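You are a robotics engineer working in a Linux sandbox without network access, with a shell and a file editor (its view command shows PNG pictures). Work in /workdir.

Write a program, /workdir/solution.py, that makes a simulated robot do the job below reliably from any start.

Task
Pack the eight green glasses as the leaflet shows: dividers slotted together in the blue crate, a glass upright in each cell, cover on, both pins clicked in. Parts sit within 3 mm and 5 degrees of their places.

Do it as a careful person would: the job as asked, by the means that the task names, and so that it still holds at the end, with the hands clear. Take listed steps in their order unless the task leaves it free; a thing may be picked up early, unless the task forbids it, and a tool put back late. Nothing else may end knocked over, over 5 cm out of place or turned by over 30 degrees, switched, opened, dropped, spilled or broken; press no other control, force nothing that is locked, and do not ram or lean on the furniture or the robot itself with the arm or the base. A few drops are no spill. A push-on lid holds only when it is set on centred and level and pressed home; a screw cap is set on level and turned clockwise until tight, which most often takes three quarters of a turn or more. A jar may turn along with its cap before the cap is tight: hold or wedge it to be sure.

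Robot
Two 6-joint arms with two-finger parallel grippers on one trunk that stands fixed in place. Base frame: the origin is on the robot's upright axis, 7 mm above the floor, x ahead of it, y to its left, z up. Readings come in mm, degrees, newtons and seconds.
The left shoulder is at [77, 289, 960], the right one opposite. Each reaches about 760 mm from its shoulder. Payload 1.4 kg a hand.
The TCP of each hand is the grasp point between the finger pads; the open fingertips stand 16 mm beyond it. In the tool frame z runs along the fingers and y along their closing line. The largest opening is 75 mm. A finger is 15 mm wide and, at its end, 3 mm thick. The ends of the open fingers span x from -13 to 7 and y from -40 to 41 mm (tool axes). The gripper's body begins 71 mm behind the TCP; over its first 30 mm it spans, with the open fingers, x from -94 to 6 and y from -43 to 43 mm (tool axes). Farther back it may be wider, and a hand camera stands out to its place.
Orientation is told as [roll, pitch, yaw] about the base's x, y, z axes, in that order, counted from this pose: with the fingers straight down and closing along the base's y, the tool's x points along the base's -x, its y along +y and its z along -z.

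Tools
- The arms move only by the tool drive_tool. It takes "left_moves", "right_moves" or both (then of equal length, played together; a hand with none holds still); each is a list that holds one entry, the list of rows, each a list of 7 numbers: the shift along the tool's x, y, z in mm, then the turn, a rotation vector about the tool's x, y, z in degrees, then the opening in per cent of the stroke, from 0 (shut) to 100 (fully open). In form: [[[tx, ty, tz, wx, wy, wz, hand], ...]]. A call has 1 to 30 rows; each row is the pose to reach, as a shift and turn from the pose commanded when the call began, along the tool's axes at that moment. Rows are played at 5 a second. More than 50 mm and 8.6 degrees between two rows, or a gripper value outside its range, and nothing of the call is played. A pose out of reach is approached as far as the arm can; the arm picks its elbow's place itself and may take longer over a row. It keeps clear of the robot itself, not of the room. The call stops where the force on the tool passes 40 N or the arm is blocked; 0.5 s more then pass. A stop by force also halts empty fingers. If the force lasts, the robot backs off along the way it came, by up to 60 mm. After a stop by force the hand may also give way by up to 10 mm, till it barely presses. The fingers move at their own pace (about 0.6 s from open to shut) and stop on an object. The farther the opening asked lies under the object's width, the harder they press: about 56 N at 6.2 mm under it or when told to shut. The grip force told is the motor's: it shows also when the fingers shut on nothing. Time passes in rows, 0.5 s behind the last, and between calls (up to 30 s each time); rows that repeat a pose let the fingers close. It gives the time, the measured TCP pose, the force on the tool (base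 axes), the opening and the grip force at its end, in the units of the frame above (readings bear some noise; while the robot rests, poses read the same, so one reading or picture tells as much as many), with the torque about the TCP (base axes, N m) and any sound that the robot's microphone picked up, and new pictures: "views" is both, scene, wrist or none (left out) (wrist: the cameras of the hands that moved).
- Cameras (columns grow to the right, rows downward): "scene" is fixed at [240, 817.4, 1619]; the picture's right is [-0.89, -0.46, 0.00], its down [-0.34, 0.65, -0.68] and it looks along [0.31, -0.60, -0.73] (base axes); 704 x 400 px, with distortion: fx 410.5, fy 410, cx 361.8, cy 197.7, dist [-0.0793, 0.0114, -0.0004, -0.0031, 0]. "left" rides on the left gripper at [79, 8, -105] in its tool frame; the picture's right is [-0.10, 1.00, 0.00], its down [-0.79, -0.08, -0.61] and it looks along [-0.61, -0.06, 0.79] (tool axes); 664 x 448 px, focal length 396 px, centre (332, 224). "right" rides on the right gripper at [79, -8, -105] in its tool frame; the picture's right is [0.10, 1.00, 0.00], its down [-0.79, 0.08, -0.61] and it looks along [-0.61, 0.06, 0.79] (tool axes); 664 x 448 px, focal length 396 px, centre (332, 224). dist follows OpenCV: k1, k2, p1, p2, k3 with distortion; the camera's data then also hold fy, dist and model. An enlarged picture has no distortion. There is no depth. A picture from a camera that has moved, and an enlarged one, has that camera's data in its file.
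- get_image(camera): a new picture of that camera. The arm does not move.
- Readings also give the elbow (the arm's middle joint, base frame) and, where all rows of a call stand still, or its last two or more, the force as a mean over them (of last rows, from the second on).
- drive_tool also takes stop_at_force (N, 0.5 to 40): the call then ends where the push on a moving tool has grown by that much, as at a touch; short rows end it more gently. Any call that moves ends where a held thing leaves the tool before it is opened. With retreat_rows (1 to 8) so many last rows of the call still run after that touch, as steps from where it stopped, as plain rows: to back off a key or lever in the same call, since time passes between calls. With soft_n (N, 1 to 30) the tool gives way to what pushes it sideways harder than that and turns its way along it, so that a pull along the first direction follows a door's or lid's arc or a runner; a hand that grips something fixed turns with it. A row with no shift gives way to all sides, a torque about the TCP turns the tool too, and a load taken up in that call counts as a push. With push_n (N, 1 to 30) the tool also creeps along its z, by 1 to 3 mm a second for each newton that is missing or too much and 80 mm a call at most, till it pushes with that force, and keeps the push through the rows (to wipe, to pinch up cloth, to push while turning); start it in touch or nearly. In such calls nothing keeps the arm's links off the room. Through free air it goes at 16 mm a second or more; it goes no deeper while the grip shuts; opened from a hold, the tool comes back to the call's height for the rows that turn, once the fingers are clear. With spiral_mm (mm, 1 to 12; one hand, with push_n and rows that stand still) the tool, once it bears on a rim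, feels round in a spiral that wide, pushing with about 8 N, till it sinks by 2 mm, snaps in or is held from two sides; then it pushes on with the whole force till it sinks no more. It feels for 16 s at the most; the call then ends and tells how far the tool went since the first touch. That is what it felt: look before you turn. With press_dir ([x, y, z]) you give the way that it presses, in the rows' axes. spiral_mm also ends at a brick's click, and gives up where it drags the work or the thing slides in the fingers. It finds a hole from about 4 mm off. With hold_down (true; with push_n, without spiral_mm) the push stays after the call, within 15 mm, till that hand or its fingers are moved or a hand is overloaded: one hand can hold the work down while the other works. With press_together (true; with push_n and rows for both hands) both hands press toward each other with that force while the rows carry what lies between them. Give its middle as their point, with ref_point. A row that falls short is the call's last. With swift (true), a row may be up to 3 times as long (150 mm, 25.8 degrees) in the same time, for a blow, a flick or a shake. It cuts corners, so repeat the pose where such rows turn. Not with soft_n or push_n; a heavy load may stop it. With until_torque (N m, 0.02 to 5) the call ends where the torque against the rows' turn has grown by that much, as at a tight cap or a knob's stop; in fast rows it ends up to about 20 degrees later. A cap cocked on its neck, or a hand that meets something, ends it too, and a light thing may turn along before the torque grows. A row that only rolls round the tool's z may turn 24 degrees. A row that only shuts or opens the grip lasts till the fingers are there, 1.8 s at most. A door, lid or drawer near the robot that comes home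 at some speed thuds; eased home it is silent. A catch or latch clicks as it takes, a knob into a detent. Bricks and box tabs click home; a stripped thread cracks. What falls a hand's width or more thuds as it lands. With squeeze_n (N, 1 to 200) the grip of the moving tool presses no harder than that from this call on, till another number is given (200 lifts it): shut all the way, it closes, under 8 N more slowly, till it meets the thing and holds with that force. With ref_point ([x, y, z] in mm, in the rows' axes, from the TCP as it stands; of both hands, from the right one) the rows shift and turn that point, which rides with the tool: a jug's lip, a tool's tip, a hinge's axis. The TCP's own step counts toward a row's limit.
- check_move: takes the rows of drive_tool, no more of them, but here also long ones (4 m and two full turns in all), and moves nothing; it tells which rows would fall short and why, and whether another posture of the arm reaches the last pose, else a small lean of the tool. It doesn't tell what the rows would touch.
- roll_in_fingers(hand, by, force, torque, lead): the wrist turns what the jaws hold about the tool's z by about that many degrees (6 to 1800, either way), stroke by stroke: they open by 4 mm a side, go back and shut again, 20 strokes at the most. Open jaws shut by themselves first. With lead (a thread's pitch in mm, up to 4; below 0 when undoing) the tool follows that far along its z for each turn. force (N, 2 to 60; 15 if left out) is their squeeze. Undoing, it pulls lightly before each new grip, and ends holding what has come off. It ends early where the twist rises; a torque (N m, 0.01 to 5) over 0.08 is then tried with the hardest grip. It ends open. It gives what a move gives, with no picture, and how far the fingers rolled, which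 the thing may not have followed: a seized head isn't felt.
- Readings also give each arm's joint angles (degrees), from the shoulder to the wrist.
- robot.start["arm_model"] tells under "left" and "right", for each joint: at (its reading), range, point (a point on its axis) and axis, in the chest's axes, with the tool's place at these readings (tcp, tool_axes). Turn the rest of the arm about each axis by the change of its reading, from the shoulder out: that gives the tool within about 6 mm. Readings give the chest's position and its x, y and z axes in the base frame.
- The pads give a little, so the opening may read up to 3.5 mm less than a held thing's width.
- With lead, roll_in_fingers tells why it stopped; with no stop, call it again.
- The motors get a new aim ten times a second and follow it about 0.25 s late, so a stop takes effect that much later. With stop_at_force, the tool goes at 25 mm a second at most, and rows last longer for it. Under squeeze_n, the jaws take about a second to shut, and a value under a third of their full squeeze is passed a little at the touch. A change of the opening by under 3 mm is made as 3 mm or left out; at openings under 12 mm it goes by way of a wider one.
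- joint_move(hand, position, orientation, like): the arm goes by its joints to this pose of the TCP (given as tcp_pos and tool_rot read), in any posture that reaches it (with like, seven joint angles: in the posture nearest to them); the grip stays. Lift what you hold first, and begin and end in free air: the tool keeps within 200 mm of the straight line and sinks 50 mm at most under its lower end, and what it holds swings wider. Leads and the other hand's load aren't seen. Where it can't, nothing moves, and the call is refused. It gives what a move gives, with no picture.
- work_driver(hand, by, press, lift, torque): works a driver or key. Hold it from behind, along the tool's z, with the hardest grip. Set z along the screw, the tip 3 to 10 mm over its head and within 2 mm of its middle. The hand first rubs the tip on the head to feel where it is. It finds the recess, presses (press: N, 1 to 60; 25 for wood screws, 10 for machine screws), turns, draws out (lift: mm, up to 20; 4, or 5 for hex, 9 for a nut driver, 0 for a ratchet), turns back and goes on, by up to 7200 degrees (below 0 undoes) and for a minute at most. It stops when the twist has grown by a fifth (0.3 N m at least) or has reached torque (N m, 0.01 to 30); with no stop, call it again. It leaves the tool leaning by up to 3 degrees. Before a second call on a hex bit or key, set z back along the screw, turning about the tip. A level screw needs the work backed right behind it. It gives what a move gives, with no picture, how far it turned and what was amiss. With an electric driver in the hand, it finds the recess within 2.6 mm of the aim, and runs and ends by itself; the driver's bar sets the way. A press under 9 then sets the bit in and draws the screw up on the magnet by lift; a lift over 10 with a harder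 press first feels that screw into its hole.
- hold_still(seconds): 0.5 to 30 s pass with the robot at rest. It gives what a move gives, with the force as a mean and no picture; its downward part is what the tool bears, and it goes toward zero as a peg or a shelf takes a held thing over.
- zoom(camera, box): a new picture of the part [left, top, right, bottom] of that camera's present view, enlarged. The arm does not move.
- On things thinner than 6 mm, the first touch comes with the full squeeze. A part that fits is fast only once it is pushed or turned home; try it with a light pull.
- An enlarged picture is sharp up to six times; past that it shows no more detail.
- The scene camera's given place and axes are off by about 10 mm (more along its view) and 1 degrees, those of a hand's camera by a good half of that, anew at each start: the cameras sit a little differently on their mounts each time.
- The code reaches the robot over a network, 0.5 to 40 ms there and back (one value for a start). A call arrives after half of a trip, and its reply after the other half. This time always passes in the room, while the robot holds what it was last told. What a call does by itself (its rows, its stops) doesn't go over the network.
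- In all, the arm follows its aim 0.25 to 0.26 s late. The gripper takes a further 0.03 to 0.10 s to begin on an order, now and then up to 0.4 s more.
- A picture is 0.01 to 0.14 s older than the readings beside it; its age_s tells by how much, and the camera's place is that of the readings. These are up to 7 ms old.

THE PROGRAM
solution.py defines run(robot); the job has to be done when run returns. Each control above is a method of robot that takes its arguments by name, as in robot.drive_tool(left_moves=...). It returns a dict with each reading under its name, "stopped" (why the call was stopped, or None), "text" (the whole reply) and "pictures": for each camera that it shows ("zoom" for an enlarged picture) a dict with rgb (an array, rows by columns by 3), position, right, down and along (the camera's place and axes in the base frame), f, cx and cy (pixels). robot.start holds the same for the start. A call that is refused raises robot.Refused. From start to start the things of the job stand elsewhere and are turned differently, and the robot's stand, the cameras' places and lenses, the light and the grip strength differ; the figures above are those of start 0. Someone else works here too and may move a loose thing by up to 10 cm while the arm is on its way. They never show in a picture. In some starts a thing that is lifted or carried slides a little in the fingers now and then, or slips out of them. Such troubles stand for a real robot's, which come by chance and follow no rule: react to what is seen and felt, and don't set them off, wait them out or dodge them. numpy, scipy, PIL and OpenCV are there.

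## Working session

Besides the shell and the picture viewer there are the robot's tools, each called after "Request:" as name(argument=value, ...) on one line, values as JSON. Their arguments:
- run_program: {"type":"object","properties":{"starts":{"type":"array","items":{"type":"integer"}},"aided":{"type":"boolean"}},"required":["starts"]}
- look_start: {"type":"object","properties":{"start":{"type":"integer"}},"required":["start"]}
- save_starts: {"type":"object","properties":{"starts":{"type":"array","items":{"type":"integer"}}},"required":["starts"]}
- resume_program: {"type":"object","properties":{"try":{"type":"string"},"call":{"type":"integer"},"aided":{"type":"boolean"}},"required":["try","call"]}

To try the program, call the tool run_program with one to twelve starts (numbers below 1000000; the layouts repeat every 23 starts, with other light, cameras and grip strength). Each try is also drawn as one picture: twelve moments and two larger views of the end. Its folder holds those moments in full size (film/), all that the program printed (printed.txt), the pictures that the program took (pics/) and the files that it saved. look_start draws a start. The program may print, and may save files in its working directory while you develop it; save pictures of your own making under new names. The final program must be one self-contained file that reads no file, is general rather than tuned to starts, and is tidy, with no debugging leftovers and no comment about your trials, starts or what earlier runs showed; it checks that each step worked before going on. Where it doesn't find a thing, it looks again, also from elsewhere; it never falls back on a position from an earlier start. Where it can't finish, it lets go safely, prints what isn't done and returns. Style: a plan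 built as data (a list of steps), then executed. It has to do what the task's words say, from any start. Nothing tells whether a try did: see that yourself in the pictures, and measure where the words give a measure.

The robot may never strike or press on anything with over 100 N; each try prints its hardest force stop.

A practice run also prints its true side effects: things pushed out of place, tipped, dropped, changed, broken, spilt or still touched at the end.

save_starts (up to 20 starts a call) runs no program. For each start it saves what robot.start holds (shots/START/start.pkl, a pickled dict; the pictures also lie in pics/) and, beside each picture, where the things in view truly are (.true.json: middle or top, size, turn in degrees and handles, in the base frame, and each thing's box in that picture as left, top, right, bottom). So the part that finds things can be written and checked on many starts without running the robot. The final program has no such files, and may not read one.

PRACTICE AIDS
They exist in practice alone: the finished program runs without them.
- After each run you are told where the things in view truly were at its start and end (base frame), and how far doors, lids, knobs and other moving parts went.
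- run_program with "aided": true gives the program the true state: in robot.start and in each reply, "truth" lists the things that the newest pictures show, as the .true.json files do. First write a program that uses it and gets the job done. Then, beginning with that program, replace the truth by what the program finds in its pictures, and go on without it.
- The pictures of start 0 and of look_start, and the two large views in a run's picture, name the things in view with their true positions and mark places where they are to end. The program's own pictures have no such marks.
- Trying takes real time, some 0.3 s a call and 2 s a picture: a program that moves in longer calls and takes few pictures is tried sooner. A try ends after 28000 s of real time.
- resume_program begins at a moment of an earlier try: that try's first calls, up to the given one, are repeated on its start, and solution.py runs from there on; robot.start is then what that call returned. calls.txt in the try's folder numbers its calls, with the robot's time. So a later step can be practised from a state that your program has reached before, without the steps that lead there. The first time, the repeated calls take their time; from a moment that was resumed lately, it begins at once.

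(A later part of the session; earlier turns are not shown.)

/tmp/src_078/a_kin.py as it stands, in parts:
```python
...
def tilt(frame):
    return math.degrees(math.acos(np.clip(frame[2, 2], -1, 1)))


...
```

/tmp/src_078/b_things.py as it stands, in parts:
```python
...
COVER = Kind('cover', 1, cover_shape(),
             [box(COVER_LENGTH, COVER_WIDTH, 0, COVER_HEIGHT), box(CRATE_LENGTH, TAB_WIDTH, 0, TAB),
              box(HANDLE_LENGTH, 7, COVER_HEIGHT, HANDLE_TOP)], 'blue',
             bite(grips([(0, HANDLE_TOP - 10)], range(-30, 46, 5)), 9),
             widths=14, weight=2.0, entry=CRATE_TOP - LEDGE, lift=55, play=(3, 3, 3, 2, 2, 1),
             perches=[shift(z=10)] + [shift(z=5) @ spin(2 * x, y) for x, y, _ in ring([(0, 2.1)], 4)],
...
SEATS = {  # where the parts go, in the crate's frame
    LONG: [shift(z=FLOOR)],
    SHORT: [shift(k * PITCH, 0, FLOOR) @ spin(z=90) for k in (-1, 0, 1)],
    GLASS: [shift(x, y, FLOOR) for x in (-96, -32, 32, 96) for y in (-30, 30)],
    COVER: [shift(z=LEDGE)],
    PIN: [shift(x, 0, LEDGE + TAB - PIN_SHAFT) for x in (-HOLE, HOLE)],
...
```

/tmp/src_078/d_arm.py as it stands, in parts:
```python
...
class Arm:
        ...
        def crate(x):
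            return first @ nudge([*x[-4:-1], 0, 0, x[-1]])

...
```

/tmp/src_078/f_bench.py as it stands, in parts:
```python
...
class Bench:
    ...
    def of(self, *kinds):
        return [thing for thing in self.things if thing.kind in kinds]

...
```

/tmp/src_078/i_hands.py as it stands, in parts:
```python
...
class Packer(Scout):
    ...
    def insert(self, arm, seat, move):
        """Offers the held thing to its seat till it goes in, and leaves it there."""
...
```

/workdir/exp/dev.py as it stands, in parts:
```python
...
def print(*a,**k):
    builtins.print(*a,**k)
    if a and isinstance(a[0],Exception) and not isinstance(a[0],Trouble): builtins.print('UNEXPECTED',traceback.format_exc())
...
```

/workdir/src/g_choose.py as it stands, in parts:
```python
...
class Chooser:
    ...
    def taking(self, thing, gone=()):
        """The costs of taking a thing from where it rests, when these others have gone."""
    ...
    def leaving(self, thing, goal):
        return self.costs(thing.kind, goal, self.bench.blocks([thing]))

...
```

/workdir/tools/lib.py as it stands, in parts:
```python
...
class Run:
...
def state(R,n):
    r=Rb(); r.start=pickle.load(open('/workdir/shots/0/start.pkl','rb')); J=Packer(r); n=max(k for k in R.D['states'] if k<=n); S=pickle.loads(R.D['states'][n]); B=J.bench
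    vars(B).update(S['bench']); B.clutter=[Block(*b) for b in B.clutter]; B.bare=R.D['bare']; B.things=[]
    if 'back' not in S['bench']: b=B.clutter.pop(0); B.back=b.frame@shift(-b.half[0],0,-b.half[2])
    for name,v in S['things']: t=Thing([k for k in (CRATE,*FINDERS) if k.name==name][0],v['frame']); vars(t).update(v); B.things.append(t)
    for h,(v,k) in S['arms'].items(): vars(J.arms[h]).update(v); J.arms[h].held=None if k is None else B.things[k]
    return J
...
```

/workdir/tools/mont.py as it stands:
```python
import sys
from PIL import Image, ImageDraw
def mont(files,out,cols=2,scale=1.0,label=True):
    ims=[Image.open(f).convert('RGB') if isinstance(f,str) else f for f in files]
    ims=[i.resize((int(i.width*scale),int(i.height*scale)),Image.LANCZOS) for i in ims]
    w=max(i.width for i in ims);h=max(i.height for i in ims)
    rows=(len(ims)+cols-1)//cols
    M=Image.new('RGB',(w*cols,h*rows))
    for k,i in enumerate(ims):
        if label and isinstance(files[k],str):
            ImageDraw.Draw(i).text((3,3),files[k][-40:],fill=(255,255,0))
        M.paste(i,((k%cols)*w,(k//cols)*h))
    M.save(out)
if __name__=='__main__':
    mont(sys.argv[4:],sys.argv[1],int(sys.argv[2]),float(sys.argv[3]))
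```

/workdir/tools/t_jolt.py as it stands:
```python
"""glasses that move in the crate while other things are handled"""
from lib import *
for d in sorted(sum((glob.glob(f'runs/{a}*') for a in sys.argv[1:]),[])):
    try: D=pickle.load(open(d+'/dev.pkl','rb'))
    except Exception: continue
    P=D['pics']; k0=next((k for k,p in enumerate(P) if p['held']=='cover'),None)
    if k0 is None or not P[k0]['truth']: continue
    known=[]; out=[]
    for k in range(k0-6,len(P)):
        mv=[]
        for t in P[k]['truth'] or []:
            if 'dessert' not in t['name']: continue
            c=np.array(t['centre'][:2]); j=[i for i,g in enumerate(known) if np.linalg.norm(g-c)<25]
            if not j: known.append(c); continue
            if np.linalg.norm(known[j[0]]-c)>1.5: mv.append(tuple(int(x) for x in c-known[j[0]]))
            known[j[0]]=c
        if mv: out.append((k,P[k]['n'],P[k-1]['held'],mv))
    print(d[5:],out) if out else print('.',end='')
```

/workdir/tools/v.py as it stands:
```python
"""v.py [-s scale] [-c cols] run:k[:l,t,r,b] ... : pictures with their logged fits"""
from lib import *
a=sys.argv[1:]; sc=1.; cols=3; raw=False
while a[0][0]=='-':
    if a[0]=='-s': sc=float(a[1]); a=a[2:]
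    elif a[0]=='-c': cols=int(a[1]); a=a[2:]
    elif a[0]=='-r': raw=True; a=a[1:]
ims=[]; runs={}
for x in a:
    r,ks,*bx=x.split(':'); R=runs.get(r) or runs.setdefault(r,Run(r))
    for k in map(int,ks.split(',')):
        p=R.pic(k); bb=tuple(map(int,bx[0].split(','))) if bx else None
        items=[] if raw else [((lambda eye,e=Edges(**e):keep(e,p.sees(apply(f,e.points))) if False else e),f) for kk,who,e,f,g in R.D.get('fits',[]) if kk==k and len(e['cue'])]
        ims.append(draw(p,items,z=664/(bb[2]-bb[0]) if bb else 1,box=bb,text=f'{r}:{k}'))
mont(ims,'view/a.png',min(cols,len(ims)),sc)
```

Request:
run_program(starts=[162,170,178,184,185,193,201,171,172,173,174,175], aided=true)

```text
start 162: the program ran to its end; ended at 1072 s after 785 calls; force stops 0; side effects: none; picture: runs/080_start162/film.png
truly, at the start (base frame, mm): blue glass crate middle [477.0, -85.0, 755.0], turned 0.0 degrees; long divider middle [543.0, 263.0, 760.0], turned -7.0 degrees; short divider middle [622.0, 296.0, 760.0], turned -7.0 degrees; short divider middle [473.0, 313.0, 760.0], turned -7.0 degrees; short divider middle [553.0, 346.0, 760.0], turned -7.0 degrees; green dessert glass middle [560.0, -362.0, 773.0], turned -97.0 degrees; green dessert glass middle [584.0, -269.0, 765.0], turned 145.0 degrees; green dessert glass middle [536.0, -539.0, 773.0], turned 131.0 degrees; green dessert glass middle [461.0, -257.0, 765.0], turned 115.0 degrees; green dessert glass middle [482.0, -379.0, 773.0], turned -119.0 degrees; green dessert glass middle [451.0, -517.0, 773.0], turned -2.0 degrees; green dessert glass middle [401.0, -343.0, 773.0], turned -97.0 degrees; green dessert glass middle [392.0, -423.0, 773.0], turned -97.0 degrees; clear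 crate cover middle [517.0, 118.0, 772.0], turned 5.0 degrees; red locking pin middle [316.0, -344.0, 743.0], turned 169.0 degrees; glass board middle [457.0, -430.0, 744.0], turned -97.0 degrees
truly, at the end (base frame, mm): blue glass crate middle [418.0, -141.0, 755.0], turned 48.0 degrees; long divider middle [418.0, -141.0, 756.0], turned 48.0 degrees; short divider middle [462.0, -94.0, 756.0], turned -42.0 degrees; green dessert glass middle [461.0, -50.0, 769.0], turned -91.0 degrees; green dessert glass middle [462.0, -137.0, 769.0], turned 141.0 degrees; green dessert glass middle [506.0, -90.0, 769.0], turned 157.0 degrees; green dessert glass middle [331.0, -191.0, 769.0], turned 21.0 degrees; green dessert glass middle [376.0, -232.0, 769.0], turned -99.0 degrees; green dessert glass middle [417.0, -97.0, 769.0], turned 23.0 degrees; green dessert glass middle [419.0, -185.0, 769.0], turned -95.0 degrees; green dessert glass middle [374.0, -144.0, 769.0], turned 9.0 degrees; clear crate cover middle [418.0, -140.0, 800.0], turned 48.0 degrees; red locking pin middle [315.0, -253.0, 777.0], turned -157.0 degrees; red locking pin middle [521.0, -28.0, 777.0], turned -94.0 degrees; glass board middle [457.0, -430.0, 744.0], turned -97.0 degrees

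start 170: the program ran to its end; ended at 1122 s after 829 calls; force stops 1, the hardest at 40 N; side effects: none; picture: runs/080_start170/film.png
truly, at the start (base frame, mm): blue glass crate middle [417.0, -93.0, 762.0], turned -143.0 degrees; long divider middle [504.0, 255.0, 767.0], turned -14.0 degrees; short divider middle [587.0, 278.0, 767.0], turned -14.0 degrees; short divider middle [441.0, 314.0, 767.0], turned -14.0 degrees; short divider middle [524.0, 337.0, 767.0], turned -14.0 degrees; green dessert glass middle [480.0, -365.0, 780.0], turned -106.0 degrees; green dessert glass middle [458.0, -442.0, 780.0], turned -106.0 degrees; green dessert glass middle [436.0, -519.0, 780.0], turned -106.0 degrees; green dessert glass middle [352.0, -334.0, 780.0], turned -34.0 degrees; green dessert glass middle [381.0, -420.0, 780.0], turned -106.0 degrees; green dessert glass middle [376.0, -490.0, 780.0], turned -103.0 degrees; green dessert glass middle [234.0, -397.0, 780.0], turned 160.0 degrees; green dessert glass middle [298.0, -444.0, 780.0], turned -179.0 degrees; clear crate cover middle [481.0, 162.0, 779.0], turned -14.0 degrees; red locking pin middle [155.0, -497.0, 748.0], turned -154.0 degrees; red locking pin middle [285.0, -320.0, 756.0], turned 0.0 degrees
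truly, at the end (base frame, mm): blue glass crate middle [386.0, -83.0, 762.0], turned -102.0 degrees; long divider middle [386.0, -83.0, 763.0], turned -102.0 degrees; short divider middle [373.0, -145.0, 763.0], turned -12.0 degrees; short divider middle [386.0, -83.0, 763.0], turned -12.0 degrees; short divider middle [399.0, -20.0, 763.0], turned -12.0 degrees; green dessert glass middle [409.0, -121.0, 776.0], turned -168.0 degrees; green dessert glass middle [435.0, 5.0, 776.0], turned -61.0 degrees; green dessert glass middle [376.0, 17.0, 776.0], turned -66.0 degrees; green dessert glass middle [350.0, -108.0, 776.0], turned -14.0 degrees; green dessert glass middle [422.0, -57.0, 776.0], turned -62.0 degrees; green dessert glass middle [363.0, -45.0, 776.0], turned -31.0 degrees; green dessert glass middle [338.0, -171.0, 776.0], turned -179.0 degrees; green dessert glass middle [396.0, -183.0, 776.0], turned 170.0 degrees; clear crate cover middle [385.0, -82.0, 807.0], turned -102.0 degrees; red locking pin middle [355.0, -232.0, 784.0], turned -145.0 degrees; red locking pin middle [417.0, 66.0, 784.0], turned 66.0 degrees

start 178: the program ran to its end; ended at 1039 s after 759 calls; force stops 0; side effects: none; picture: runs/080_start178/film.png
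truly, at the start (base frame, mm): blue glass crate middle [482.0, -47.0, 759.0], turned 129.0 degrees; long divider middle [494.0, 349.0, 764.0], turned 0.0 degrees; short divider middle [569.0, 390.0, 764.0], turned 0.0 degrees; short divider middle [419.0, 391.0, 764.0], turned 0.0 degrees; short divider middle [494.0, 433.0, 764.0], turned 0.0 degrees; green dessert glass middle [620.0, -284.0, 777.0], turned -72.0 degrees; green dessert glass middle [626.0, -352.0, 777.0], turned -83.0 degrees; green dessert glass middle [652.0, -429.0, 777.0], turned -116.0 degrees; green dessert glass middle [537.0, -282.0, 777.0], turned -83.0 degrees; green dessert glass middle [546.0, -362.0, 777.0], turned -83.0 degrees; green dessert glass middle [556.0, -441.0, 777.0], turned -83.0 degrees; green dessert glass middle [419.0, -301.0, 777.0], turned 89.0 degrees; green dessert glass middle [467.0, -371.0, 777.0], turned -83.0 degrees; clear crate cover middle [493.0, 253.0, 776.0], turned 0.0 degrees; red locking pin middle [501.0, -424.0, 753.0], turned 135.0 degrees; red locking pin middle [402.0, -416.0, 753.0], turned 169.0 degrees
truly, at the end (base frame, mm): blue glass crate middle [441.0, -42.0, 759.0], turned 89.0 degrees; long divider middle [441.0, -42.0, 760.0], turned -91.0 degrees; short divider middle [440.0, -106.0, 760.0], turned -1.0 degrees; short divider middle [442.0, 22.0, 760.0], turned 0.0 degrees; short divider middle [441.0, -42.0, 760.0], turned -1.0 degrees; green dessert glass middle [411.0, 54.0, 773.0], turned -39.0 degrees; green dessert glass middle [470.0, -11.0, 773.0], turned -46.0 degrees; green dessert glass middle [473.0, 53.0, 773.0], turned -70.0 degrees; green dessert glass middle [470.0, -138.0, 773.0], turned -53.0 degrees;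 green dessert glass middle [411.0, -10.0, 773.0], turned -35.0 degrees; green dessert glass middle [471.0, -74.0, 773.0], turned -36.0 degrees; green dessert glass middle [412.0, -74.0, 773.0], turned 125.0 degrees; green dessert glass middle [411.0, -138.0, 773.0], turned -116.0 degrees; clear crate cover middle [440.0, -41.0, 804.0], turned -91.0 degrees; red locking pin middle [442.0, 111.0, 781.0], turned 74.0 degrees; red locking pin middle [439.0, -194.0, 781.0], turned -85.0 degrees

start 184: the program ran to its end; ended at 1018 s after 743 calls; force stops 0; side effects: none; picture: runs/080_start184/film.png
truly, at the start (base frame, mm): blue glass crate middle [490.0, 68.0, 762.0], turned -131.0 degrees; long divider middle [476.0, 429.0, 767.0], turned 8.0 degrees; short divider middle [544.0, 481.0, 767.0], turned 8.0 degrees; short divider middle [396.0, 460.0, 767.0], turned 8.0 degrees; short divider middle [464.0, 512.0, 767.0], turned 8.0 degrees; green dessert glass middle [651.0, -152.0, 780.0], turned 30.0 degrees; green dessert glass middle [649.0, -260.0, 780.0], turned -79.0 degrees; green dessert glass middle [643.0, -326.0, 780.0], turned 13.0 degrees; green dessert glass middle [571.0, -164.0, 780.0], turned -126.0 degrees; green dessert glass middle [571.0, -296.0, 780.0], turned -165.0 degrees; green dessert glass middle [441.0, -192.0, 780.0], turned 98.0 degrees; green dessert glass middle [431.0, -327.0, 780.0], turned 120.0 degrees; green dessert glass middle [492.0, -291.0, 780.0], turned -79.0 degrees; clear crate cover middle [489.0, 334.0, 780.0], turned 8.0 degrees; divider board middle [480.0, 399.0, 749.0], turned -82.0 degrees; glass board middle [555.0, -278.0, 752.0], turned -79.0 degrees
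truly, at the end (base frame, mm): blue glass crate middle [406.0, 41.0, 762.0], turned 95.0 degrees; long divider middle [406.0, 41.0, 763.0], turned -85.0 degrees; short divider middle [411.0, -23.0, 763.0], turned 5.0 degrees; short divider middle [406.0, 41.0, 763.0], turned 5.0 degrees; short divider middle [400.0, 104.0, 763.0], turned 5.0 degrees; green dessert glass middle [428.0, 139.0, 776.0], turned 57.0 degrees; green dessert glass middle [433.0, 74.0, 776.0], turned -38.0 degrees; green dessert glass middle [367.0, 133.0, 776.0], turned 64.0 degrees; green dessert glass middle [439.0, 12.0, 776.0], turned -95.0 degrees; green dessert glass middle [374.0, 70.0, 776.0], turned -119.0 degrees; green dessert glass middle [444.0, -53.0, 776.0], turned 128.0 degrees; green dessert glass middle [384.0, -58.0, 776.0], turned 79.0 degrees; green dessert glass middle [378.0, 5.0, 776.0], turned -33.0 degrees; clear crate cover middle [406.0, 41.0, 808.0], turned -85.0 degrees; red locking pin middle [418.0, -112.0, 785.0], turned -129.0 degrees; red locking pin middle [393.0, 192.0, 784.0], turned 86.0 degrees

start 185: the program ran to its end; ended at 817 s after 564 calls; force stops 0; side effects: none; picture: runs/080_start185/film.png
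truly, at the start (base frame, mm): blue glass crate middle [477.0, -85.0, 767.0], turned 0.0 degrees; long divider middle [543.0, 263.0, 772.0], turned -7.0 degrees; short divider middle [622.0, 296.0, 772.0], turned -7.0 degrees; short divider middle [473.0, 313.0, 772.0], turned -7.0 degrees; short divider middle [553.0, 346.0, 772.0], turned -7.0 degrees; green dessert glass middle [560.0, -362.0, 785.0], turned -97.0 degrees; green dessert glass middle [584.0, -269.0, 777.0], turned 145.0 degrees; green dessert glass middle [536.0, -539.0, 785.0], turned 131.0 degrees; green dessert glass middle [461.0, -257.0, 777.0], turned 115.0 degrees; green dessert glass middle [482.0, -379.0, 785.0], turned -119.0 degrees; green dessert glass middle [451.0, -517.0, 785.0], turned -2.0 degrees; green dessert glass middle [401.0, -343.0, 785.0], turned -97.0 degrees; green dessert glass middle [392.0, -423.0, 785.0], turned -97.0 degrees; clear crate cover middle [517.0, 118.0, 785.0], turned 5.0 degrees; red locking pin middle [316.0, -344.0, 755.0], turned 169.0 degrees; red locking pin middle [276.0, -366.0, 754.0], turned 137.0 degrees
truly, at the end (base frame, mm): blue glass crate middle [413.0, -131.0, 767.0], turned 47.0 degrees; long divider middle [413.0, -131.0, 768.0], turned 47.0 degrees; short divider middle [370.0, -178.0, 768.0], turned -43.0 degrees; short divider middle [457.0, -84.0, 768.0], turned -43.0 degrees; short divider middle [413.0, -131.0, 768.0], turned -43.0 degrees; green dessert glass middle [457.0, -128.0, 781.0], turned -86.0 degrees; green dessert glass middle [501.0, -82.0, 781.0], turned 140.0 degrees; green dessert glass middle [457.0, -41.0, 781.0], turned 164.0 degrees; green dessert glass middle [369.0, -133.0, 781.0], turned -167.0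 degrees; green dessert glass middle [326.0, -180.0, 781.0], turned -22.0 degrees; green dessert glass middle [413.0, -86.0, 781.0], turned 23.0 degrees; green dessert glass middle [414.0, -175.0, 781.0], turned -96.0 degrees; green dessert glass middle [369.0, -221.0, 781.0], turned -170.0 degrees; clear crate cover middle [523.0, 108.0, 798.0], turned 7.0 degrees; red locking pin middle [316.0, -344.0, 755.0], turned 169.0 degrees; red locking pin middle [276.0, -366.0, 754.0], turned 137.0 degrees

start 193: the program ran to its end; ended at 1011 s after 756 calls; force stops 0; side effects: none; picture: runs/080_start193/film.png
truly, at the start (base frame, mm): blue glass crate middle [417.0, -93.0, 755.0], turned -143.0 degrees; long divider middle [504.0, 255.0, 760.0], turned -14.0 degrees; short divider middle [587.0, 278.0, 760.0], turned -14.0 degrees; short divider middle [441.0, 314.0, 760.0], turned -14.0 degrees; short divider middle [524.0, 337.0, 760.0], turned -14.0 degrees; green dessert glass middle [480.0, -365.0, 773.0], turned -106.0 degrees; green dessert glass middle [458.0, -442.0, 773.0], turned -106.0 degrees; green dessert glass middle [436.0, -519.0, 773.0], turned -106.0 degrees; green dessert glass middle [352.0, -334.0, 773.0], turned -34.0 degrees; green dessert glass middle [381.0, -420.0, 773.0], turned -106.0 degrees; green dessert glass middle [376.0, -490.0, 773.0], turned -103.0 degrees; green dessert glass middle [234.0, -397.0, 773.0], turned 160.0 degrees; green dessert glass middle [298.0, -444.0, 773.0], turned -179.0 degrees; clear crate cover middle [481.0, 162.0, 772.0], turned -14.0 degrees; red locking pin middle [155.0, -497.0, 742.0], turned -154.0 degrees; red locking pin middle [285.0, -320.0, 750.0], turned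 0.0 degrees
truly, at the end (base frame, mm): blue glass crate middle [386.0, -85.0, 755.0], turned -102.0 degrees; long divider middle [386.0, -85.0, 756.0], turned -102.0 degrees; short divider middle [372.0, -147.0, 756.0], turned -12.0 degrees; short divider middle [386.0, -85.0, 756.0], turned -12.0 degrees; short divider middle [400.0, -22.0, 756.0], turned -12.0 degrees; green dessert glass middle [377.0, 17.0, 769.0], turned -118.0 degrees; green dessert glass middle [435.0, 3.0, 769.0], turned -63.0 degrees; green dessert glass middle [408.0, -121.0, 769.0], turned -50.0 degrees; green dessert glass middle [395.0, -185.0, 769.0], turned -82.0 degrees; green dessert glass middle [423.0, -59.0, 769.0], turned -63.0 degrees; green dessert glass middle [364.0, -47.0, 769.0], turned -34.0 degrees; green dessert glass middle [338.0, -171.0, 769.0], turned -171.0 degrees; green dessert glass middle [350.0, -109.0, 769.0], turned -124.0 degrees; clear crate cover middle [386.0, -84.0, 800.0], turned -102.0 degrees; red locking pin middle [353.0, -234.0, 778.0], turned -123.0 degrees; red locking pin middle [418.0, 64.0, 777.0], turned 66.0 degrees

start 201: the program ran to its end; ended at 1005 s after 723 calls; force stops 0; side effects: none; picture: runs/080_start201/film.png
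truly, at the start (base frame, mm): blue glass crate middle [482.0, -47.0, 766.0], turned 129.0 degrees; long divider middle [494.0, 349.0, 771.0], turned 0.0 degrees; short divider middle [569.0, 390.0, 771.0], turned 0.0 degrees; short divider middle [419.0, 391.0, 771.0], turned 0.0 degrees; short divider middle [494.0, 433.0, 771.0], turned 0.0 degrees; green dessert glass middle [620.0, -284.0, 784.0], turned -72.0 degrees; green dessert glass middle [626.0, -352.0, 784.0], turned -83.0 degrees; green dessert glass middle [652.0, -429.0, 784.0], turned -116.0 degrees; green dessert glass middle [537.0, -282.0, 784.0], turned -83.0 degrees; green dessert glass middle [546.0, -362.0, 784.0], turned -83.0 degrees; green dessert glass middle [556.0, -441.0, 784.0], turned -83.0 degrees; green dessert glass middle [419.0, -301.0, 784.0], turned 89.0 degrees; green dessert glass middle [467.0, -371.0, 784.0], turned -83.0 degrees; clear crate cover middle [493.0, 253.0, 784.0], turned 0.0 degrees; red locking pin middle [501.0, -424.0, 761.0], turned 135.0 degrees; red locking pin middle [402.0, -416.0, 761.0], turned 169.0 degrees
truly, at the end (base frame, mm): blue glass crate middle [424.0, -22.0, 766.0], turned 90.0 degrees; long divider middle [424.0, -22.0, 767.0], turned -90.0 degrees; short divider middle [425.0, -87.0, 767.0], turned 0.0 degrees; short divider middle [425.0, -23.0, 767.0], turned 0.0 degrees; short divider middle [424.0, 42.0, 767.0], turned 0.0 degrees; green dessert glass middle [392.0, 73.0, 780.0], turned -38.0 degrees; green dessert glass middle [453.0, 9.0, 780.0], turned -39.0 degrees; green dessert glass middle [454.0, 74.0, 780.0], turned -66.0 degrees; green dessert glass middle [394.0, -55.0, 780.0], turned -49.0 degrees; green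 dessert glass middle [394.0, 9.0, 780.0], turned -39.0 degrees; green dessert glass middle [454.0, -55.0, 780.0], turned -30.0 degrees; green dessert glass middle [395.0, -119.0, 780.0], turned 51.0 degrees; green dessert glass middle [454.0, -119.0, 780.0], turned -115.0 degrees; clear crate cover middle [424.0, -22.0, 812.0], turned -90.0 degrees; red locking pin middle [423.0, 130.0, 789.0], turned 89.0 degrees; red locking pin middle [425.0, -175.0, 789.0], turned -82.0 degrees

start 171: the program ran to its end; ended at 972 s after 743 calls; force stops 0; side effects: none; picture: runs/080_start171/film.png
truly, at the start (base frame, mm): blue glass crate middle [426.0, 0.0, 764.0], turned 93.0 degrees; long divider middle [392.0, 373.0, 769.0], turned 5.0 degrees; short divider middle [463.0, 422.0, 769.0], turned 5.0 degrees; short divider middle [313.0, 408.0, 769.0], turned 5.0 degrees; short divider middle [384.0, 457.0, 769.0], turned 5.0 degrees; green dessert glass middle [598.0, -220.0, 782.0], turned -45.0 degrees; green dessert glass middle [584.0, -299.0, 782.0], turned -82.0 degrees; green dessert glass middle [603.0, -384.0, 782.0], turned 93.0 degrees; green dessert glass middle [494.0, -230.0, 782.0], turned -82.0 degrees; green dessert glass middle [504.0, -309.0, 782.0], turned -82.0 degrees; green dessert glass middle [527.0, -410.0, 782.0], turned 51.0 degrees; green dessert glass middle [425.0, -287.0, 782.0], turned 10.0 degrees; green dessert glass middle [341.0, -315.0, 779.0], turned -136.0 degrees; clear crate cover middle [401.0, 277.0, 781.0], turned 5.0 degrees; red locking pin middle [456.0, -397.0, 771.0], turned -82.0 degrees; red locking pin middle [432.0, -344.0, 758.0], turned -63.0 degrees
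truly, at the end (base frame, mm): blue glass crate middle [426.0, 1.0, 764.0], turned 93.0 degrees; long divider middle [426.0, 1.0, 765.0], turned -87.0 degrees; short divider middle [429.0, -63.0, 765.0], turned 2.0 degrees; short divider middle [423.0, 64.0, 765.0], turned 2.0 degrees; short divider middle [426.0, 0.0, 765.0], turned 3.0 degrees; green dessert glass middle [452.0, 97.0, 778.0], turned -15.0 degrees; green dessert glass middle [391.0, 94.0, 778.0], turned -36.0 degrees; green dessert glass middle [454.0, 33.0, 778.0], turned 142.0 degrees; green dessert glass middle [457.0, -30.0, 778.0], turned -53.0 degrees; green dessert glass middle [395.0, 32.0, 778.0], turned -45.0 degrees; green dessert glass middle [460.0, -94.0, 778.0], turned 108.0 degrees; green dessert glass middle [398.0, -34.0, 778.0], turned 45.0 degrees; green dessert glass middle [401.0, -97.0, 778.0], turned 179.0 degrees; clear crate cover middle [425.0, 1.0, 809.0], turned -87.0 degrees; red locking pin middle [419.0, 153.0, 786.0], turned -171.0 degrees; red locking pin middle [433.0, -152.0, 786.0], turned -96.0 degrees

start 172: the program ran to its end; ended at 1116 s after 849 calls; force stops 0; side effects: none; picture: runs/080_start172/film.png
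truly, at the start (base frame, mm): blue glass crate middle [513.0, 107.0, 756.0], turned 171.0 degrees; long divider middle [441.0, 444.0, 761.0], turned 16.0 degrees; short divider middle [501.0, 505.0, 761.0], turned 16.0 degrees; short divider middle [357.0, 463.0, 761.0], turned 16.0 degrees; short divider middle [418.0, 524.0, 761.0], turned 16.0 degrees; green dessert glass middle [597.0, -62.0, 766.0], turned -62.0 degrees; green dessert glass middle [683.0, -255.0, 774.0], turned -80.0 degrees; green dessert glass middle [727.0, -116.0, 771.0], turned -147.0 degrees; green dessert glass middle [594.0, -143.0, 774.0], turned -78.0 degrees; green dessert glass middle [611.0, -221.0, 774.0], turned -78.0 degrees; green dessert glass middle [457.0, -275.0, 772.0], turned 90.0 degrees; green dessert glass middle [456.0, -166.0, 774.0], turned 14.0 degrees; green dessert glass middle [532.0, -238.0, 774.0], turned -78.0 degrees; clear crate cover middle [468.0, 352.0, 774.0], turned 16.0 degrees; red locking pin middle [514.0, -143.0, 751.0], turned -23.0 degrees; red locking pin middle [469.0, -363.0, 743.0], turned -146.0 degrees
truly, at the end (base frame, mm): blue glass crate middle [426.0, 60.0, 756.0], turned 100.0 degrees; long divider middle [426.0, 60.0, 757.0], turned -80.0 degrees; short divider middle [415.0, 123.0, 757.0], turned 10.0 degrees; short divider middle [426.0, 60.0, 757.0], turned 10.0 degrees; short divider middle [438.0, -3.0, 757.0], turned 10.0 degrees; green dessert glass middle [380.0, 145.0, 770.0], turned -32.0 degrees; green dessert glass middle [450.0, 98.0, 770.0], turned -66.0 degrees; green dessert glass middle [440.0, 159.0, 770.0], turned -31.0 degrees; green dessert glass middle [461.0, 37.0, 770.0], turned -43.0 degrees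; green dessert glass middle [390.0, 85.0, 770.0], turned -47.0 degrees; green dessert glass middle [414.0, -38.0, 770.0], turned 49.0 degrees; green dessert glass middle [403.0, 25.0, 770.0], turned 45.0 degrees; green dessert glass middle [471.0, -28.0, 770.0], turned -41.0 degrees; clear crate cover middle [426.0, 59.0, 802.0], turned -80.0 degrees; red locking pin middle [453.0, -90.0, 778.0], turned -88.0 degrees; red locking pin middle [399.0, 210.0, 778.0], turned -179.0 degrees

start 173: the program ran to its end; ended at 978 s after 717 calls; force stops 0; side effects: none; picture: runs/080_start173/film.png
truly, at the start (base frame, mm): blue glass crate middle [491.0, 45.0, 757.0], turned -96.0 degrees; long divider middle [516.0, 406.0, 762.0], turned -5.0 degrees; short divider middle [595.0, 441.0, 762.0], turned -5.0 degrees; short divider middle [445.0, 455.0, 762.0], turned -5.0 degrees; short divider middle [524.0, 490.0, 762.0], turned -5.0 degrees; green dessert glass middle [529.0, -191.0, 775.0], turned -40.0 degrees; green dessert glass middle [501.0, -287.0, 775.0], turned -97.0 degrees; green dessert glass middle [512.0, -366.0, 775.0], turned 43.0 degrees; green dessert glass middle [431.0, -197.0, 775.0], turned -97.0 degrees; green dessert glass middle [422.0, -277.0, 775.0], turned -97.0 degrees; green dessert glass middle [412.0, -356.0, 775.0], turned -97.0 degrees; green dessert glass middle [322.0, -149.0, 775.0], turned 35.0 degrees; green dessert glass middle [323.0, -286.0, 775.0], turned -62.0 degrees; clear crate cover middle [507.0, 311.0, 775.0], turned -5.0 degrees; red locking pin middle [352.0, -349.0, 764.0], turned -97.0 degrees; red locking pin middle [264.0, -354.0, 752.0], turned -115.0 degrees
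truly, at the end (base frame, mm): blue glass crate middle [491.0, 45.0, 757.0], turned -96.0 degrees; long divider middle [491.0, 45.0, 758.0], turned -96.0 degrees; short divider middle [485.0, -18.0, 758.0], turned -6.0 degrees; short divider middle [491.0, 45.0, 758.0], turned -6.0 degrees; short divider middle [497.0, 109.0, 758.0], turned -6.0 degrees; green dessert glass middle [471.0, 144.0, 771.0], turned -16.0 degrees; green dessert glass middle [466.0, 81.0, 771.0], turned -71.0 degrees; green dessert glass middle [525.0, 74.0, 771.0], turned 86.0 degrees; green dessert glass middle [518.0, 10.0, 771.0], turned -82.0 degrees; green dessert glass middle [512.0, -53.0, 771.0], turned -73.0 degrees; green dessert glass middle [458.0, 17.0, 771.0], turned -54.0 degrees; green dessert glass middle [531.0, 137.0, 771.0], turned 50.0 degrees; green dessert glass middle [452.0, -48.0, 771.0], turned -119.0 degrees; clear crate cover middle [491.0, 46.0, 803.0], turned -96.0 degrees; red locking pin middle [476.0, -106.0, 780.0], turned 180.0 degrees; red locking pin middle [506.0, 197.0, 780.0], turned 93.0 degrees

start 174: the program ran to its end; ended at 1546 s after 1258 calls; force stops 0; side effects: none; picture: runs/080_start174/film.png
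truly, at the start (base frame, mm): blue glass crate middle [484.0, 236.0, 763.0], turned 149.0 degrees; long divider middle [420.0, 583.0, 768.0], turned 15.0 degrees; short divider middle [482.0, 643.0, 768.0], turned 15.0 degrees; short divider middle [336.0, 605.0, 768.0], turned 15.0 degrees; short divider middle [398.0, 665.0, 768.0], turned 15.0 degrees; green dessert glass middle [596.0, 2.0, 781.0], turned -79.0 degrees; green dessert glass middle [632.0, -68.0, 781.0], turned 55.0 degrees; green dessert glass middle [627.0, -155.0, 781.0], turned -79.0 degrees; green dessert glass middle [526.0, 10.0, 781.0], turned 27.0 degrees; green dessert glass middle [551.0, -87.0, 781.0], turned 21.0 degrees; green dessert glass middle [549.0, -171.0, 781.0], turned -79.0 degrees; green dessert glass middle [410.0, 1.0, 781.0], turned 38.0 degrees; green dessert glass middle [433.0, -93.0, 781.0], turned -170.0 degrees; clear crate cover middle [444.0, 490.0, 780.0], turned 15.0 degrees; red locking pin middle [395.0, -195.0, 751.0], turned 130.0 degrees; red locking pin middle [431.0, -194.0, 770.0], turned -79.0 degrees
truly, at the end (base frame, mm): blue glass crate middle [374.0, 209.0, 763.0], turned 102.0 degrees; long divider middle [374.0, 209.0, 764.0], turned -78.0 degrees; short divider middle [387.0, 147.0, 764.0], turned 12.0 degrees; short divider middle [361.0, 272.0, 764.0], turned 12.0 degrees; short divider middle [374.0, 209.0, 764.0], turned 11.0 degrees; green dessert glass middle [339.0, 235.0, 777.0], turned -49.0 degrees; green dessert glass middle [410.0, 184.0, 777.0], turned 57.0 degrees; green dessert glass middle [422.0, 121.0, 777.0], turned -39.0 degrees; green dessert glass middle [398.0, 246.0, 777.0], turned 32.0 degrees; green dessert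 glass middle [352.0, 172.0, 777.0], turned 50.0 degrees; green dessert glass middle [364.0, 109.0, 777.0], turned -45.0 degrees; green dessert glass middle [324.0, 298.0, 777.0], turned 131.0 degrees; green dessert glass middle [384.0, 310.0, 777.0], turned -148.0 degrees; clear crate cover middle [374.0, 210.0, 808.0], turned -78.0 degrees; red locking pin middle [405.0, 59.0, 785.0], turned -107.0 degrees; red locking pin middle [343.0, 359.0, 785.0], turned -84.0 degrees

start 175: the program ran to its end; ended at 1083 s after 793 calls; force stops 0; side effects: none; picture: runs/080_start175/film.png
truly, at the start (base frame, mm): blue glass crate middle [425.0, 174.0, 758.0], turned 117.0 degrees; long divider middle [403.0, 535.0, 763.0], turned 12.0 degrees; short divider middle [468.0, 592.0, 763.0], turned 12.0 degrees; short divider middle [321.0, 561.0, 763.0], turned 12.0 degrees; short divider middle [386.0, 617.0, 763.0], turned 12.0 degrees; green dessert glass middle [614.0, -34.0, 777.0], turned -77.0 degrees; green dessert glass middle [632.0, -112.0, 777.0], turned -77.0 degrees; green dessert glass middle [650.0, -190.0, 777.0], turned -77.0 degrees; green dessert glass middle [536.0, -53.0, 777.0], turned -77.0 degrees; green dessert glass middle [554.0, -131.0, 777.0], turned -77.0 degrees; green dessert glass middle [572.0, -208.0, 777.0], turned -77.0 degrees; green dessert glass middle [458.0, -71.0, 777.0], turned -77.0 degrees; green dessert glass middle [386.0, -127.0, 774.0], turned -156.0 degrees; clear crate cover middle [423.0, 441.0, 776.0], turned 12.0 degrees; red locking pin middle [525.0, -246.0, 753.0], turned -71.0 degrees; red locking pin middle [481.0, -140.0, 753.0], turned 155.0 degrees
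truly, at the end (base frame, mm): blue glass crate middle [425.0, 174.0, 758.0], turned 117.0 degrees; long divider middle [425.0, 174.0, 759.0], turned -63.0 degrees; short divider middle [396.0, 231.0, 759.0], turned 27.0 degrees; short divider middle [425.0, 174.0, 759.0], turned 27.0 degrees; green dessert glass middle [496.0, 102.0, 773.0], turned -48.0 degrees; green dessert glass middle [466.0, 160.0, 773.0], turned -39.0 degrees; green dessert glass middle [383.0, 190.0, 773.0], turned -7.0 degrees; green dessert glass middle [437.0, 217.0, 773.0], turned -51.0 degrees; green dessert glass middle [442.0, 76.0, 773.0], turned -32.0 degrees; green dessert glass middle [414.0, 132.0, 773.0], turned -19.0 degrees; green dessert glass middle [407.0, 273.0, 773.0], turned -53.0 degrees; green dessert glass middle [356.0, 246.0, 773.0], turned -130.0 degrees; clear crate cover middle [425.0, 174.0, 804.0], turned -63.0 degrees; red locking pin middle [494.0, 39.0, 780.0], turned -99.0 degrees; red locking pin middle [355.0, 310.0, 781.0], turned 90.0 degrees; divider board middle [409.0, 506.0, 745.0], turned -78.0 degrees
```

```bash
cd /workdir; python3 tools/fin.py 080; python3 tools/s.py 080 | cut -c1-220 | head -90; python3 tools/t_jolt.py 080
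```

```text
080_start162 lo 0.0/0/0 | sh 1.3/0/0 | gl 1.5/0/0 | co 1.0/0/0 | pi 1.6/0/0 1.1/0/1
080_start170 lo 0.0/0/0 | sh 0.7/0/0 | gl 1.3/0/0 | co 1.4/0/0 | pi 0.7/0/0 0.7/0/1
080_start171 lo 0.0/0/0 | sh 1.0/0/0 | gl 1.8/0/0 | co 1.0/0/0 | pi 1.0/0/0 1.3/0/2
080_start172 lo 0.0/0/0 | sh 0.9/0/0 | gl 4.3/0/0 | co 1.0/0/0 | pi 0.5/0/1 0.5/0/0
080_start173 lo 0.0/0/0 | sh 0.9/0/0 | gl 1.8/0/0 | co 1.0/0/0 | pi 1.1/1/1 1.0/0/2
080_start174 lo 0.0/0/0 | sh 0.7/0/0 | gl 1.5/0/0 | co 1.0/0/0 | pi 1.2/0/0 1.2/0/3
080_start175 lo 0.0/0/0 | sh 0.1/0/0 | gl 1.3/0/0 | co 0.0/0/0 | pi 0.8/0/0 0.8/0/1
080_start178 lo 0.0/0/0 | sh 0.1/0/0 | gl 1.8/0/0 | co 1.4/0/0 | pi 0.8/0/1 1.8/0/1
080_start184 lo 0.0/0/0 | sh 0.9/0/0 | gl 1.8/0/0 | co 0.0/0/0 | pi 0.9/0/0 1.7/0/2
080_start185 lo 0.0/0/0 | sh 0.7/0/0 | gl 1.1/0/0 | co(0!)  | pi(0!) 
080_start193 lo 0.0/0/0 | sh 0.9/0/0 | gl 2.1/0/0 | co 1.0/0/0 | pi 0.3/0/1 1.3/0/2
080_start201 lo 0.0/0/0 | sh 1.4/0/0 | gl 2.2/0/0 | co 0.0/0/0 | pi 1.2/1/1 1.1/0/2
162: @ Rcr0>@ Llo20.@@ Rcr0>@ Lsh20. Lsh20. Lsh25.@ Rgl0. Rgl5. Rgl15. Rgl5. Rgl10. Rgl10. Rgl15. Rgl20. Rgl20.@ Rco40.@ Rpi8> Rpi33!!. push!!!*! Rpi2> Lpi31!. push!!! push!!*!@ [1072s p230 cpu 53] 
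170:  131811@ Rcr0>@ 131811 Llo5.@ 131811 Lsh5. 131811 Lsh5. 131811 Lsh15.@ 131811 Rgl0. Rgl0. Rgl10. Rgl5. Rgl10. Rgl0. Rgl10. Rgl5.@ Lco15.@ Rpi2> Rpi1> Lpi32!. push!!!!!* Rpi20> Rpi32!!.!!.!!.!. push!!*!@ [1122s p225 
171:  Llo5.@ Lsh5. Lsh10. Lsh5.@ Rgl10. Rgl15. Rgl10. Rgl7. Rgl15. Rgl20. Rgl25. Rgl25. Lgl20.@ Lco15.@ Rpi55> Lpi31!. push!!*! Rpi32!. push!!*!@ [972s p214 cpu 45] 
172: @ Lcr0>@ Llo5.@ Lsh5. Lsh5. Lsh5.@ Rgl15. Rgl19. Rgl15. Rgl25. Rgl25. Rgl30. Rgl40. Rgl60> Rgl35. Lgl10.@ Lco5.@ Rpi31!. push!!!!*! Rpi2> Lpi38!. push!!!!*!@ [1116s p235 cpu 68] 
173:  Llo5.@ Lsh5. Lsh5. Lsh15.@ Rgl5. Rgl15. Rgl20. Lgl20. Rgl25. Rgl25. Rgl35. Rgl35. Lgl20.@ Lco10.@ Rpi0!!. push!!!*! Rpi3> Lpi32!. push!!!*!@ [978s p213 cpu 43] 
174: @ Lcr0>@ Llo5.@ Lsh5. Lsh5. Lsh15.@ Lgl10. Rgl20. Lgl25. Rgl25. Lgl25. Rgl30. Rgl40. Rgl40.@ Lco5 <c600p180 stopped in row 5 (left hand): the held thing left the tool; the commanded pose i> <c600p180 the left arm wa
175:  Llo5.@ Lsh5. Lsh5. Lsh5.@ Lgl10. Lgl25. Rgl25. Rgl25. Lgl35. Rgl35. Rgl40. Rgl40.@ Lco5.@ Rpi3> Rpi32!. push!!!!!!!!!! push!!!!!!!!!! push!!!*! Rpi2> Lpi31!. push!!*!@ [1083s p222 cpu 52] 
178: @ Rcr0>@ Llo10.@ Lsh5. Lsh10. Lsh20.@ Rgl10. Rgl5. Rgl15. Rgl15. Rgl20. Rgl25. Rgl30. Rgl35.@ Lco15.@ Rpi28> Rpi32. push!!*! Rpi2> Rpi2> Lpi38!. push!!!*!@ [1039s p220 cpu 61] 
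184: @ Lcr0>@ Llo5.@ Lsh5. Lsh5. Lsh10.@ Rgl5. Rgl15. Rgl10. Rgl15. Rgl20. Rgl30. Rgl30. Rgl35.@ Lco5.@ Rpi18> Lpi30!. push!!!*! Rpi38> Rpi32!!. push!!!*!@ [1018s p211 cpu 64] 
185: @ Rcr0>@ Llo25.@@ Rcr0> <c149p53 stopped in row 9 (right hand): the held thing left the tool; the commanded pose > <c149p53 the right arm was stopped: stopped in row 9 (right hand): the held thing left th> Lsh20. Ls
193: @ Rcr0>@ Llo5.@ Lsh5. Lsh5. Lsh15.@ Rgl0. Rgl0 <c267p87 the glass is not where it was> Rgl0. Rgl10. Rgl5. Rgl0. Rgl5. Rgl10. Rgl10.@ Lco15.@ Rpi2> Lpi43!. push!!*! Rpi20> Rpi32!. push!!!*!@ [1011s p217 cpu 55] 
201: @ Rcr0>@ Llo5.@ Lsh5. Lsh5. Lsh10.@ Rgl5. Rgl5. Rgl15. Rgl15. Rgl20. Rgl25. Rgl30. Rgl35.@ Lco10.@ Rpi28> Rpi32!. push!!*! Rpi2> Lpi42!. push!!*!@ [1005s p216 cpu 59] 
...080_start172 [(212, 746, 'pin', [(0, -6), (2, -2), (0, -3)])]
.080_start174 [(286, 1231, 'pin', [(-2, -1), (-3, 0)])]
......
```

```bash
cd /workdir && tail -45 runs/080_start185/out.txt | cut -c1-200
```

```text
[521 752s p162] see_held -> width 47.1 true-est [ 0.5  0.2 -0.1] yaw -12.9 tilt 0/0.3
[521 752s p162]   fit see_crate 0.90 114 [ 0.2 -0.1 -0.   0.1 -0.  -0.1]
[521 752s p162] offer -> True (0, 0, 0) 1.0
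[526 759s p163]   fit see_crate 0.91 339 [-1.3  1.2 -0.1  0.   0.1  0.2]
[526 759s p163]   fit seat_seen 0.77 37 [ 0.6 -0.5  0.   0.   0.   0. ]
[526 759s p163] insert -> TRUE [array([-0.2, -0.8,  0. ,  0. ])]
[526 759s p163] LOCATE_CRATE right
[528 761s p164]   fit see_crate 0.91 479 [ 0.2  0.1  0.   0.2 -0.   0. ]
[528 761s p164] locate_crate -> [ 414.5 -137.3  744.1] 46.62986887056157
[528 761s p164]   fit seat_seen 0.73 35 [ 0.4 -0.1  0.   0.   0.  -0. ]
[528 761s p164]   fit seat_seen 0.83 40 [0.3 0.3 0.  0.  0.  0. ]
[528 761s p164]   fit seat_seen 0.56 27 [-0.1 -0.5  0.  -0.   0.   0. ]
[528 761s p164]   fit seat_seen 0.62 30 [ 0.1  0.4  0.   0.  -0.   0. ]
[528 761s p164]   fit seat_seen 0.67 32 [ 0.5 -0.5  0.   0.  -0.  -0. ]
[528 761s p164]   fit seat_seen 0.71 34 [ 0.7 -0.8  0.   0.   0.   0. ]
[528 761s p164]   fit seat_seen 0.69 24 [-0.2  0.1 -0.   0.   0.  -0. ]
[528 761s p164]   fit seat_seen 0.79 38 [ 0.3 -0.1  0.   0.   0.   0. ]
[528 761s p164] CARRY cover 1 call 528 cpu 46
[530 764s p165] ROUTE call 530 cpu 46
[532 768s p166]   fit see_crate 0.72 299 [ 0.9 -0.5  1.  -0.2 -0.1 -0. ]
[532 768s p166] TAKE right cover [521.7 111.2 785.4] tilt 0 lean 40 cost 2.9 grip 14
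[534 772s p167]   fit see_thing 0.93 179 [ 0.3 -0.1 -0.1  0.3  0.4 -0.1]
[538 776s p168]   fit see_thing 0.82 136 [ 0.1 -0.2  0.5 -0.1 -0.1 -0. ]
[539 778s p168] take -> width 13.6 lag [-0.1  0.5 -0.1  0.1 -0.3 -0.1]
[541 780s p169]   fit see_held 0.73 95 [-0.8 -0.2 -1.   0.3 -0.1  0.3]
[541 780s p169] see_held -> width 13.6 true-est [-3.2  0.4 -3.2] yaw 0.7 tilt 0/0.2
[542 782s p169] TEXT drive_tool stopped in row 4 (right hand): the held thing left the tool; the commanded pose is now the measured one stopped in row 4 (right hand): the held thing left the tool; the
the right arm was stopped: stopped in row 4 (right hand): the held thing left the tool; the commanded pose is now the measured one
[548 798s p170] CARRY cover 1 call 548 cpu 46
[550 800s p171] ROUTE call 550 cpu 46
no hand can take the cover to its place
[551 801s p171] CARRY cover 1 call 551 cpu 46
[553 802s p172] ROUTE call 553 cpu 47
no hand can take the cover to its place
[554 804s p172] CARRY cover 1 call 554 cpu 47
[556 806s p173] ROUTE call 556 cpu 47
no hand can take the cover to its place
[557 807s p173] CARRY cover 1 call 557 cpu 47
[559 809s p174] ROUTE call 559 cpu 47
no hand can take the cover to its place
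[560 810s p174] CARRY cover 1 call 560 cpu 47
[562 812s p175] ROUTE call 562 cpu 47
no hand can take the cover to its place
Not done: put the cover on; click both pins in
[564 817s p175] cpu 47
```

```bash
cd /workdir && python3 tools/v.py -c 2 185:169,170,171,175; cat > /tmp/q.py <<'E'
import sys; sys.path.insert(0,'/workdir/tools')
from lib import *
R=Run('runs/080_start185'); J=state(R,550); B=J.bench; C=J.chooser
t=B.of(COVER)[0]; print(t.frame,tilt(t.frame),t.middle, B.table)
print([x for x in R.P[171]['truth'] if 'cover' in x['name']])
tk=C.taking(t); lv=C.leaving(t,B.crate.frame@SEATS[COVER][0])
print(tk.round(1)); print(lv.round(1))
E
python3 /tmp/q.py
```

```text
[[  0.99  -0.11  -0.03 529.46]
 [  0.12   0.97   0.22  94.2 ]
 [  0.    -0.22   0.98 766.24]
 [  0.     0.     0.     1.  ]] 12.550919993537708 [528.55 101.21 797.96] 744.3802906177026
[{'name': 'clear crate cover', 'centre': [523.0, 108.0, 798.0], 'size': [331.0, 133.0, 65.0], 'yaw': 7.0, 'tilt': 12, 'foot_top_z': [752.0, 844.0]}]
[[[100.  100.  100.  100.  100.  100.  100.    1.2   0.8   0.8   0.8   1.    1.1   1.3   1.5   1.8]
  [100.  100.  100.  100.  100.  100.  100.  100.  100.  100.  100.  100.  100.  100.  100.  100. ]]

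 [[100.  100.  100.  100.  100.  100.  100.  100.  100.  100.  100.  100.  100.  100.  100.  100. ]
  [100.  100.  100.  100.  100.  100.  100.  100.  100.  100.  100.  100.  100.  100.  100.  100. ]]]
[[[100.  100.  100.  100.  100.  100.  100.  100.  100.  100.  100.  100.  100.  100.  100.  100. ]
  [100.  100.  100.  100.  100.  100.  100.  100.  100.  100.  100.  100.  100.  100.  100.  100. ]]

 [[100.  100.  100.  100.    0.7   0.4   0.2   0.2   0.2   0.3   0.4   0.5   0.7   1.    1.2   1.5]
  [100.  100.  100.  100.  100.  100.  100.  100.  100.  100.  100.  100.  100.  100.  100.  100. ]]]
```

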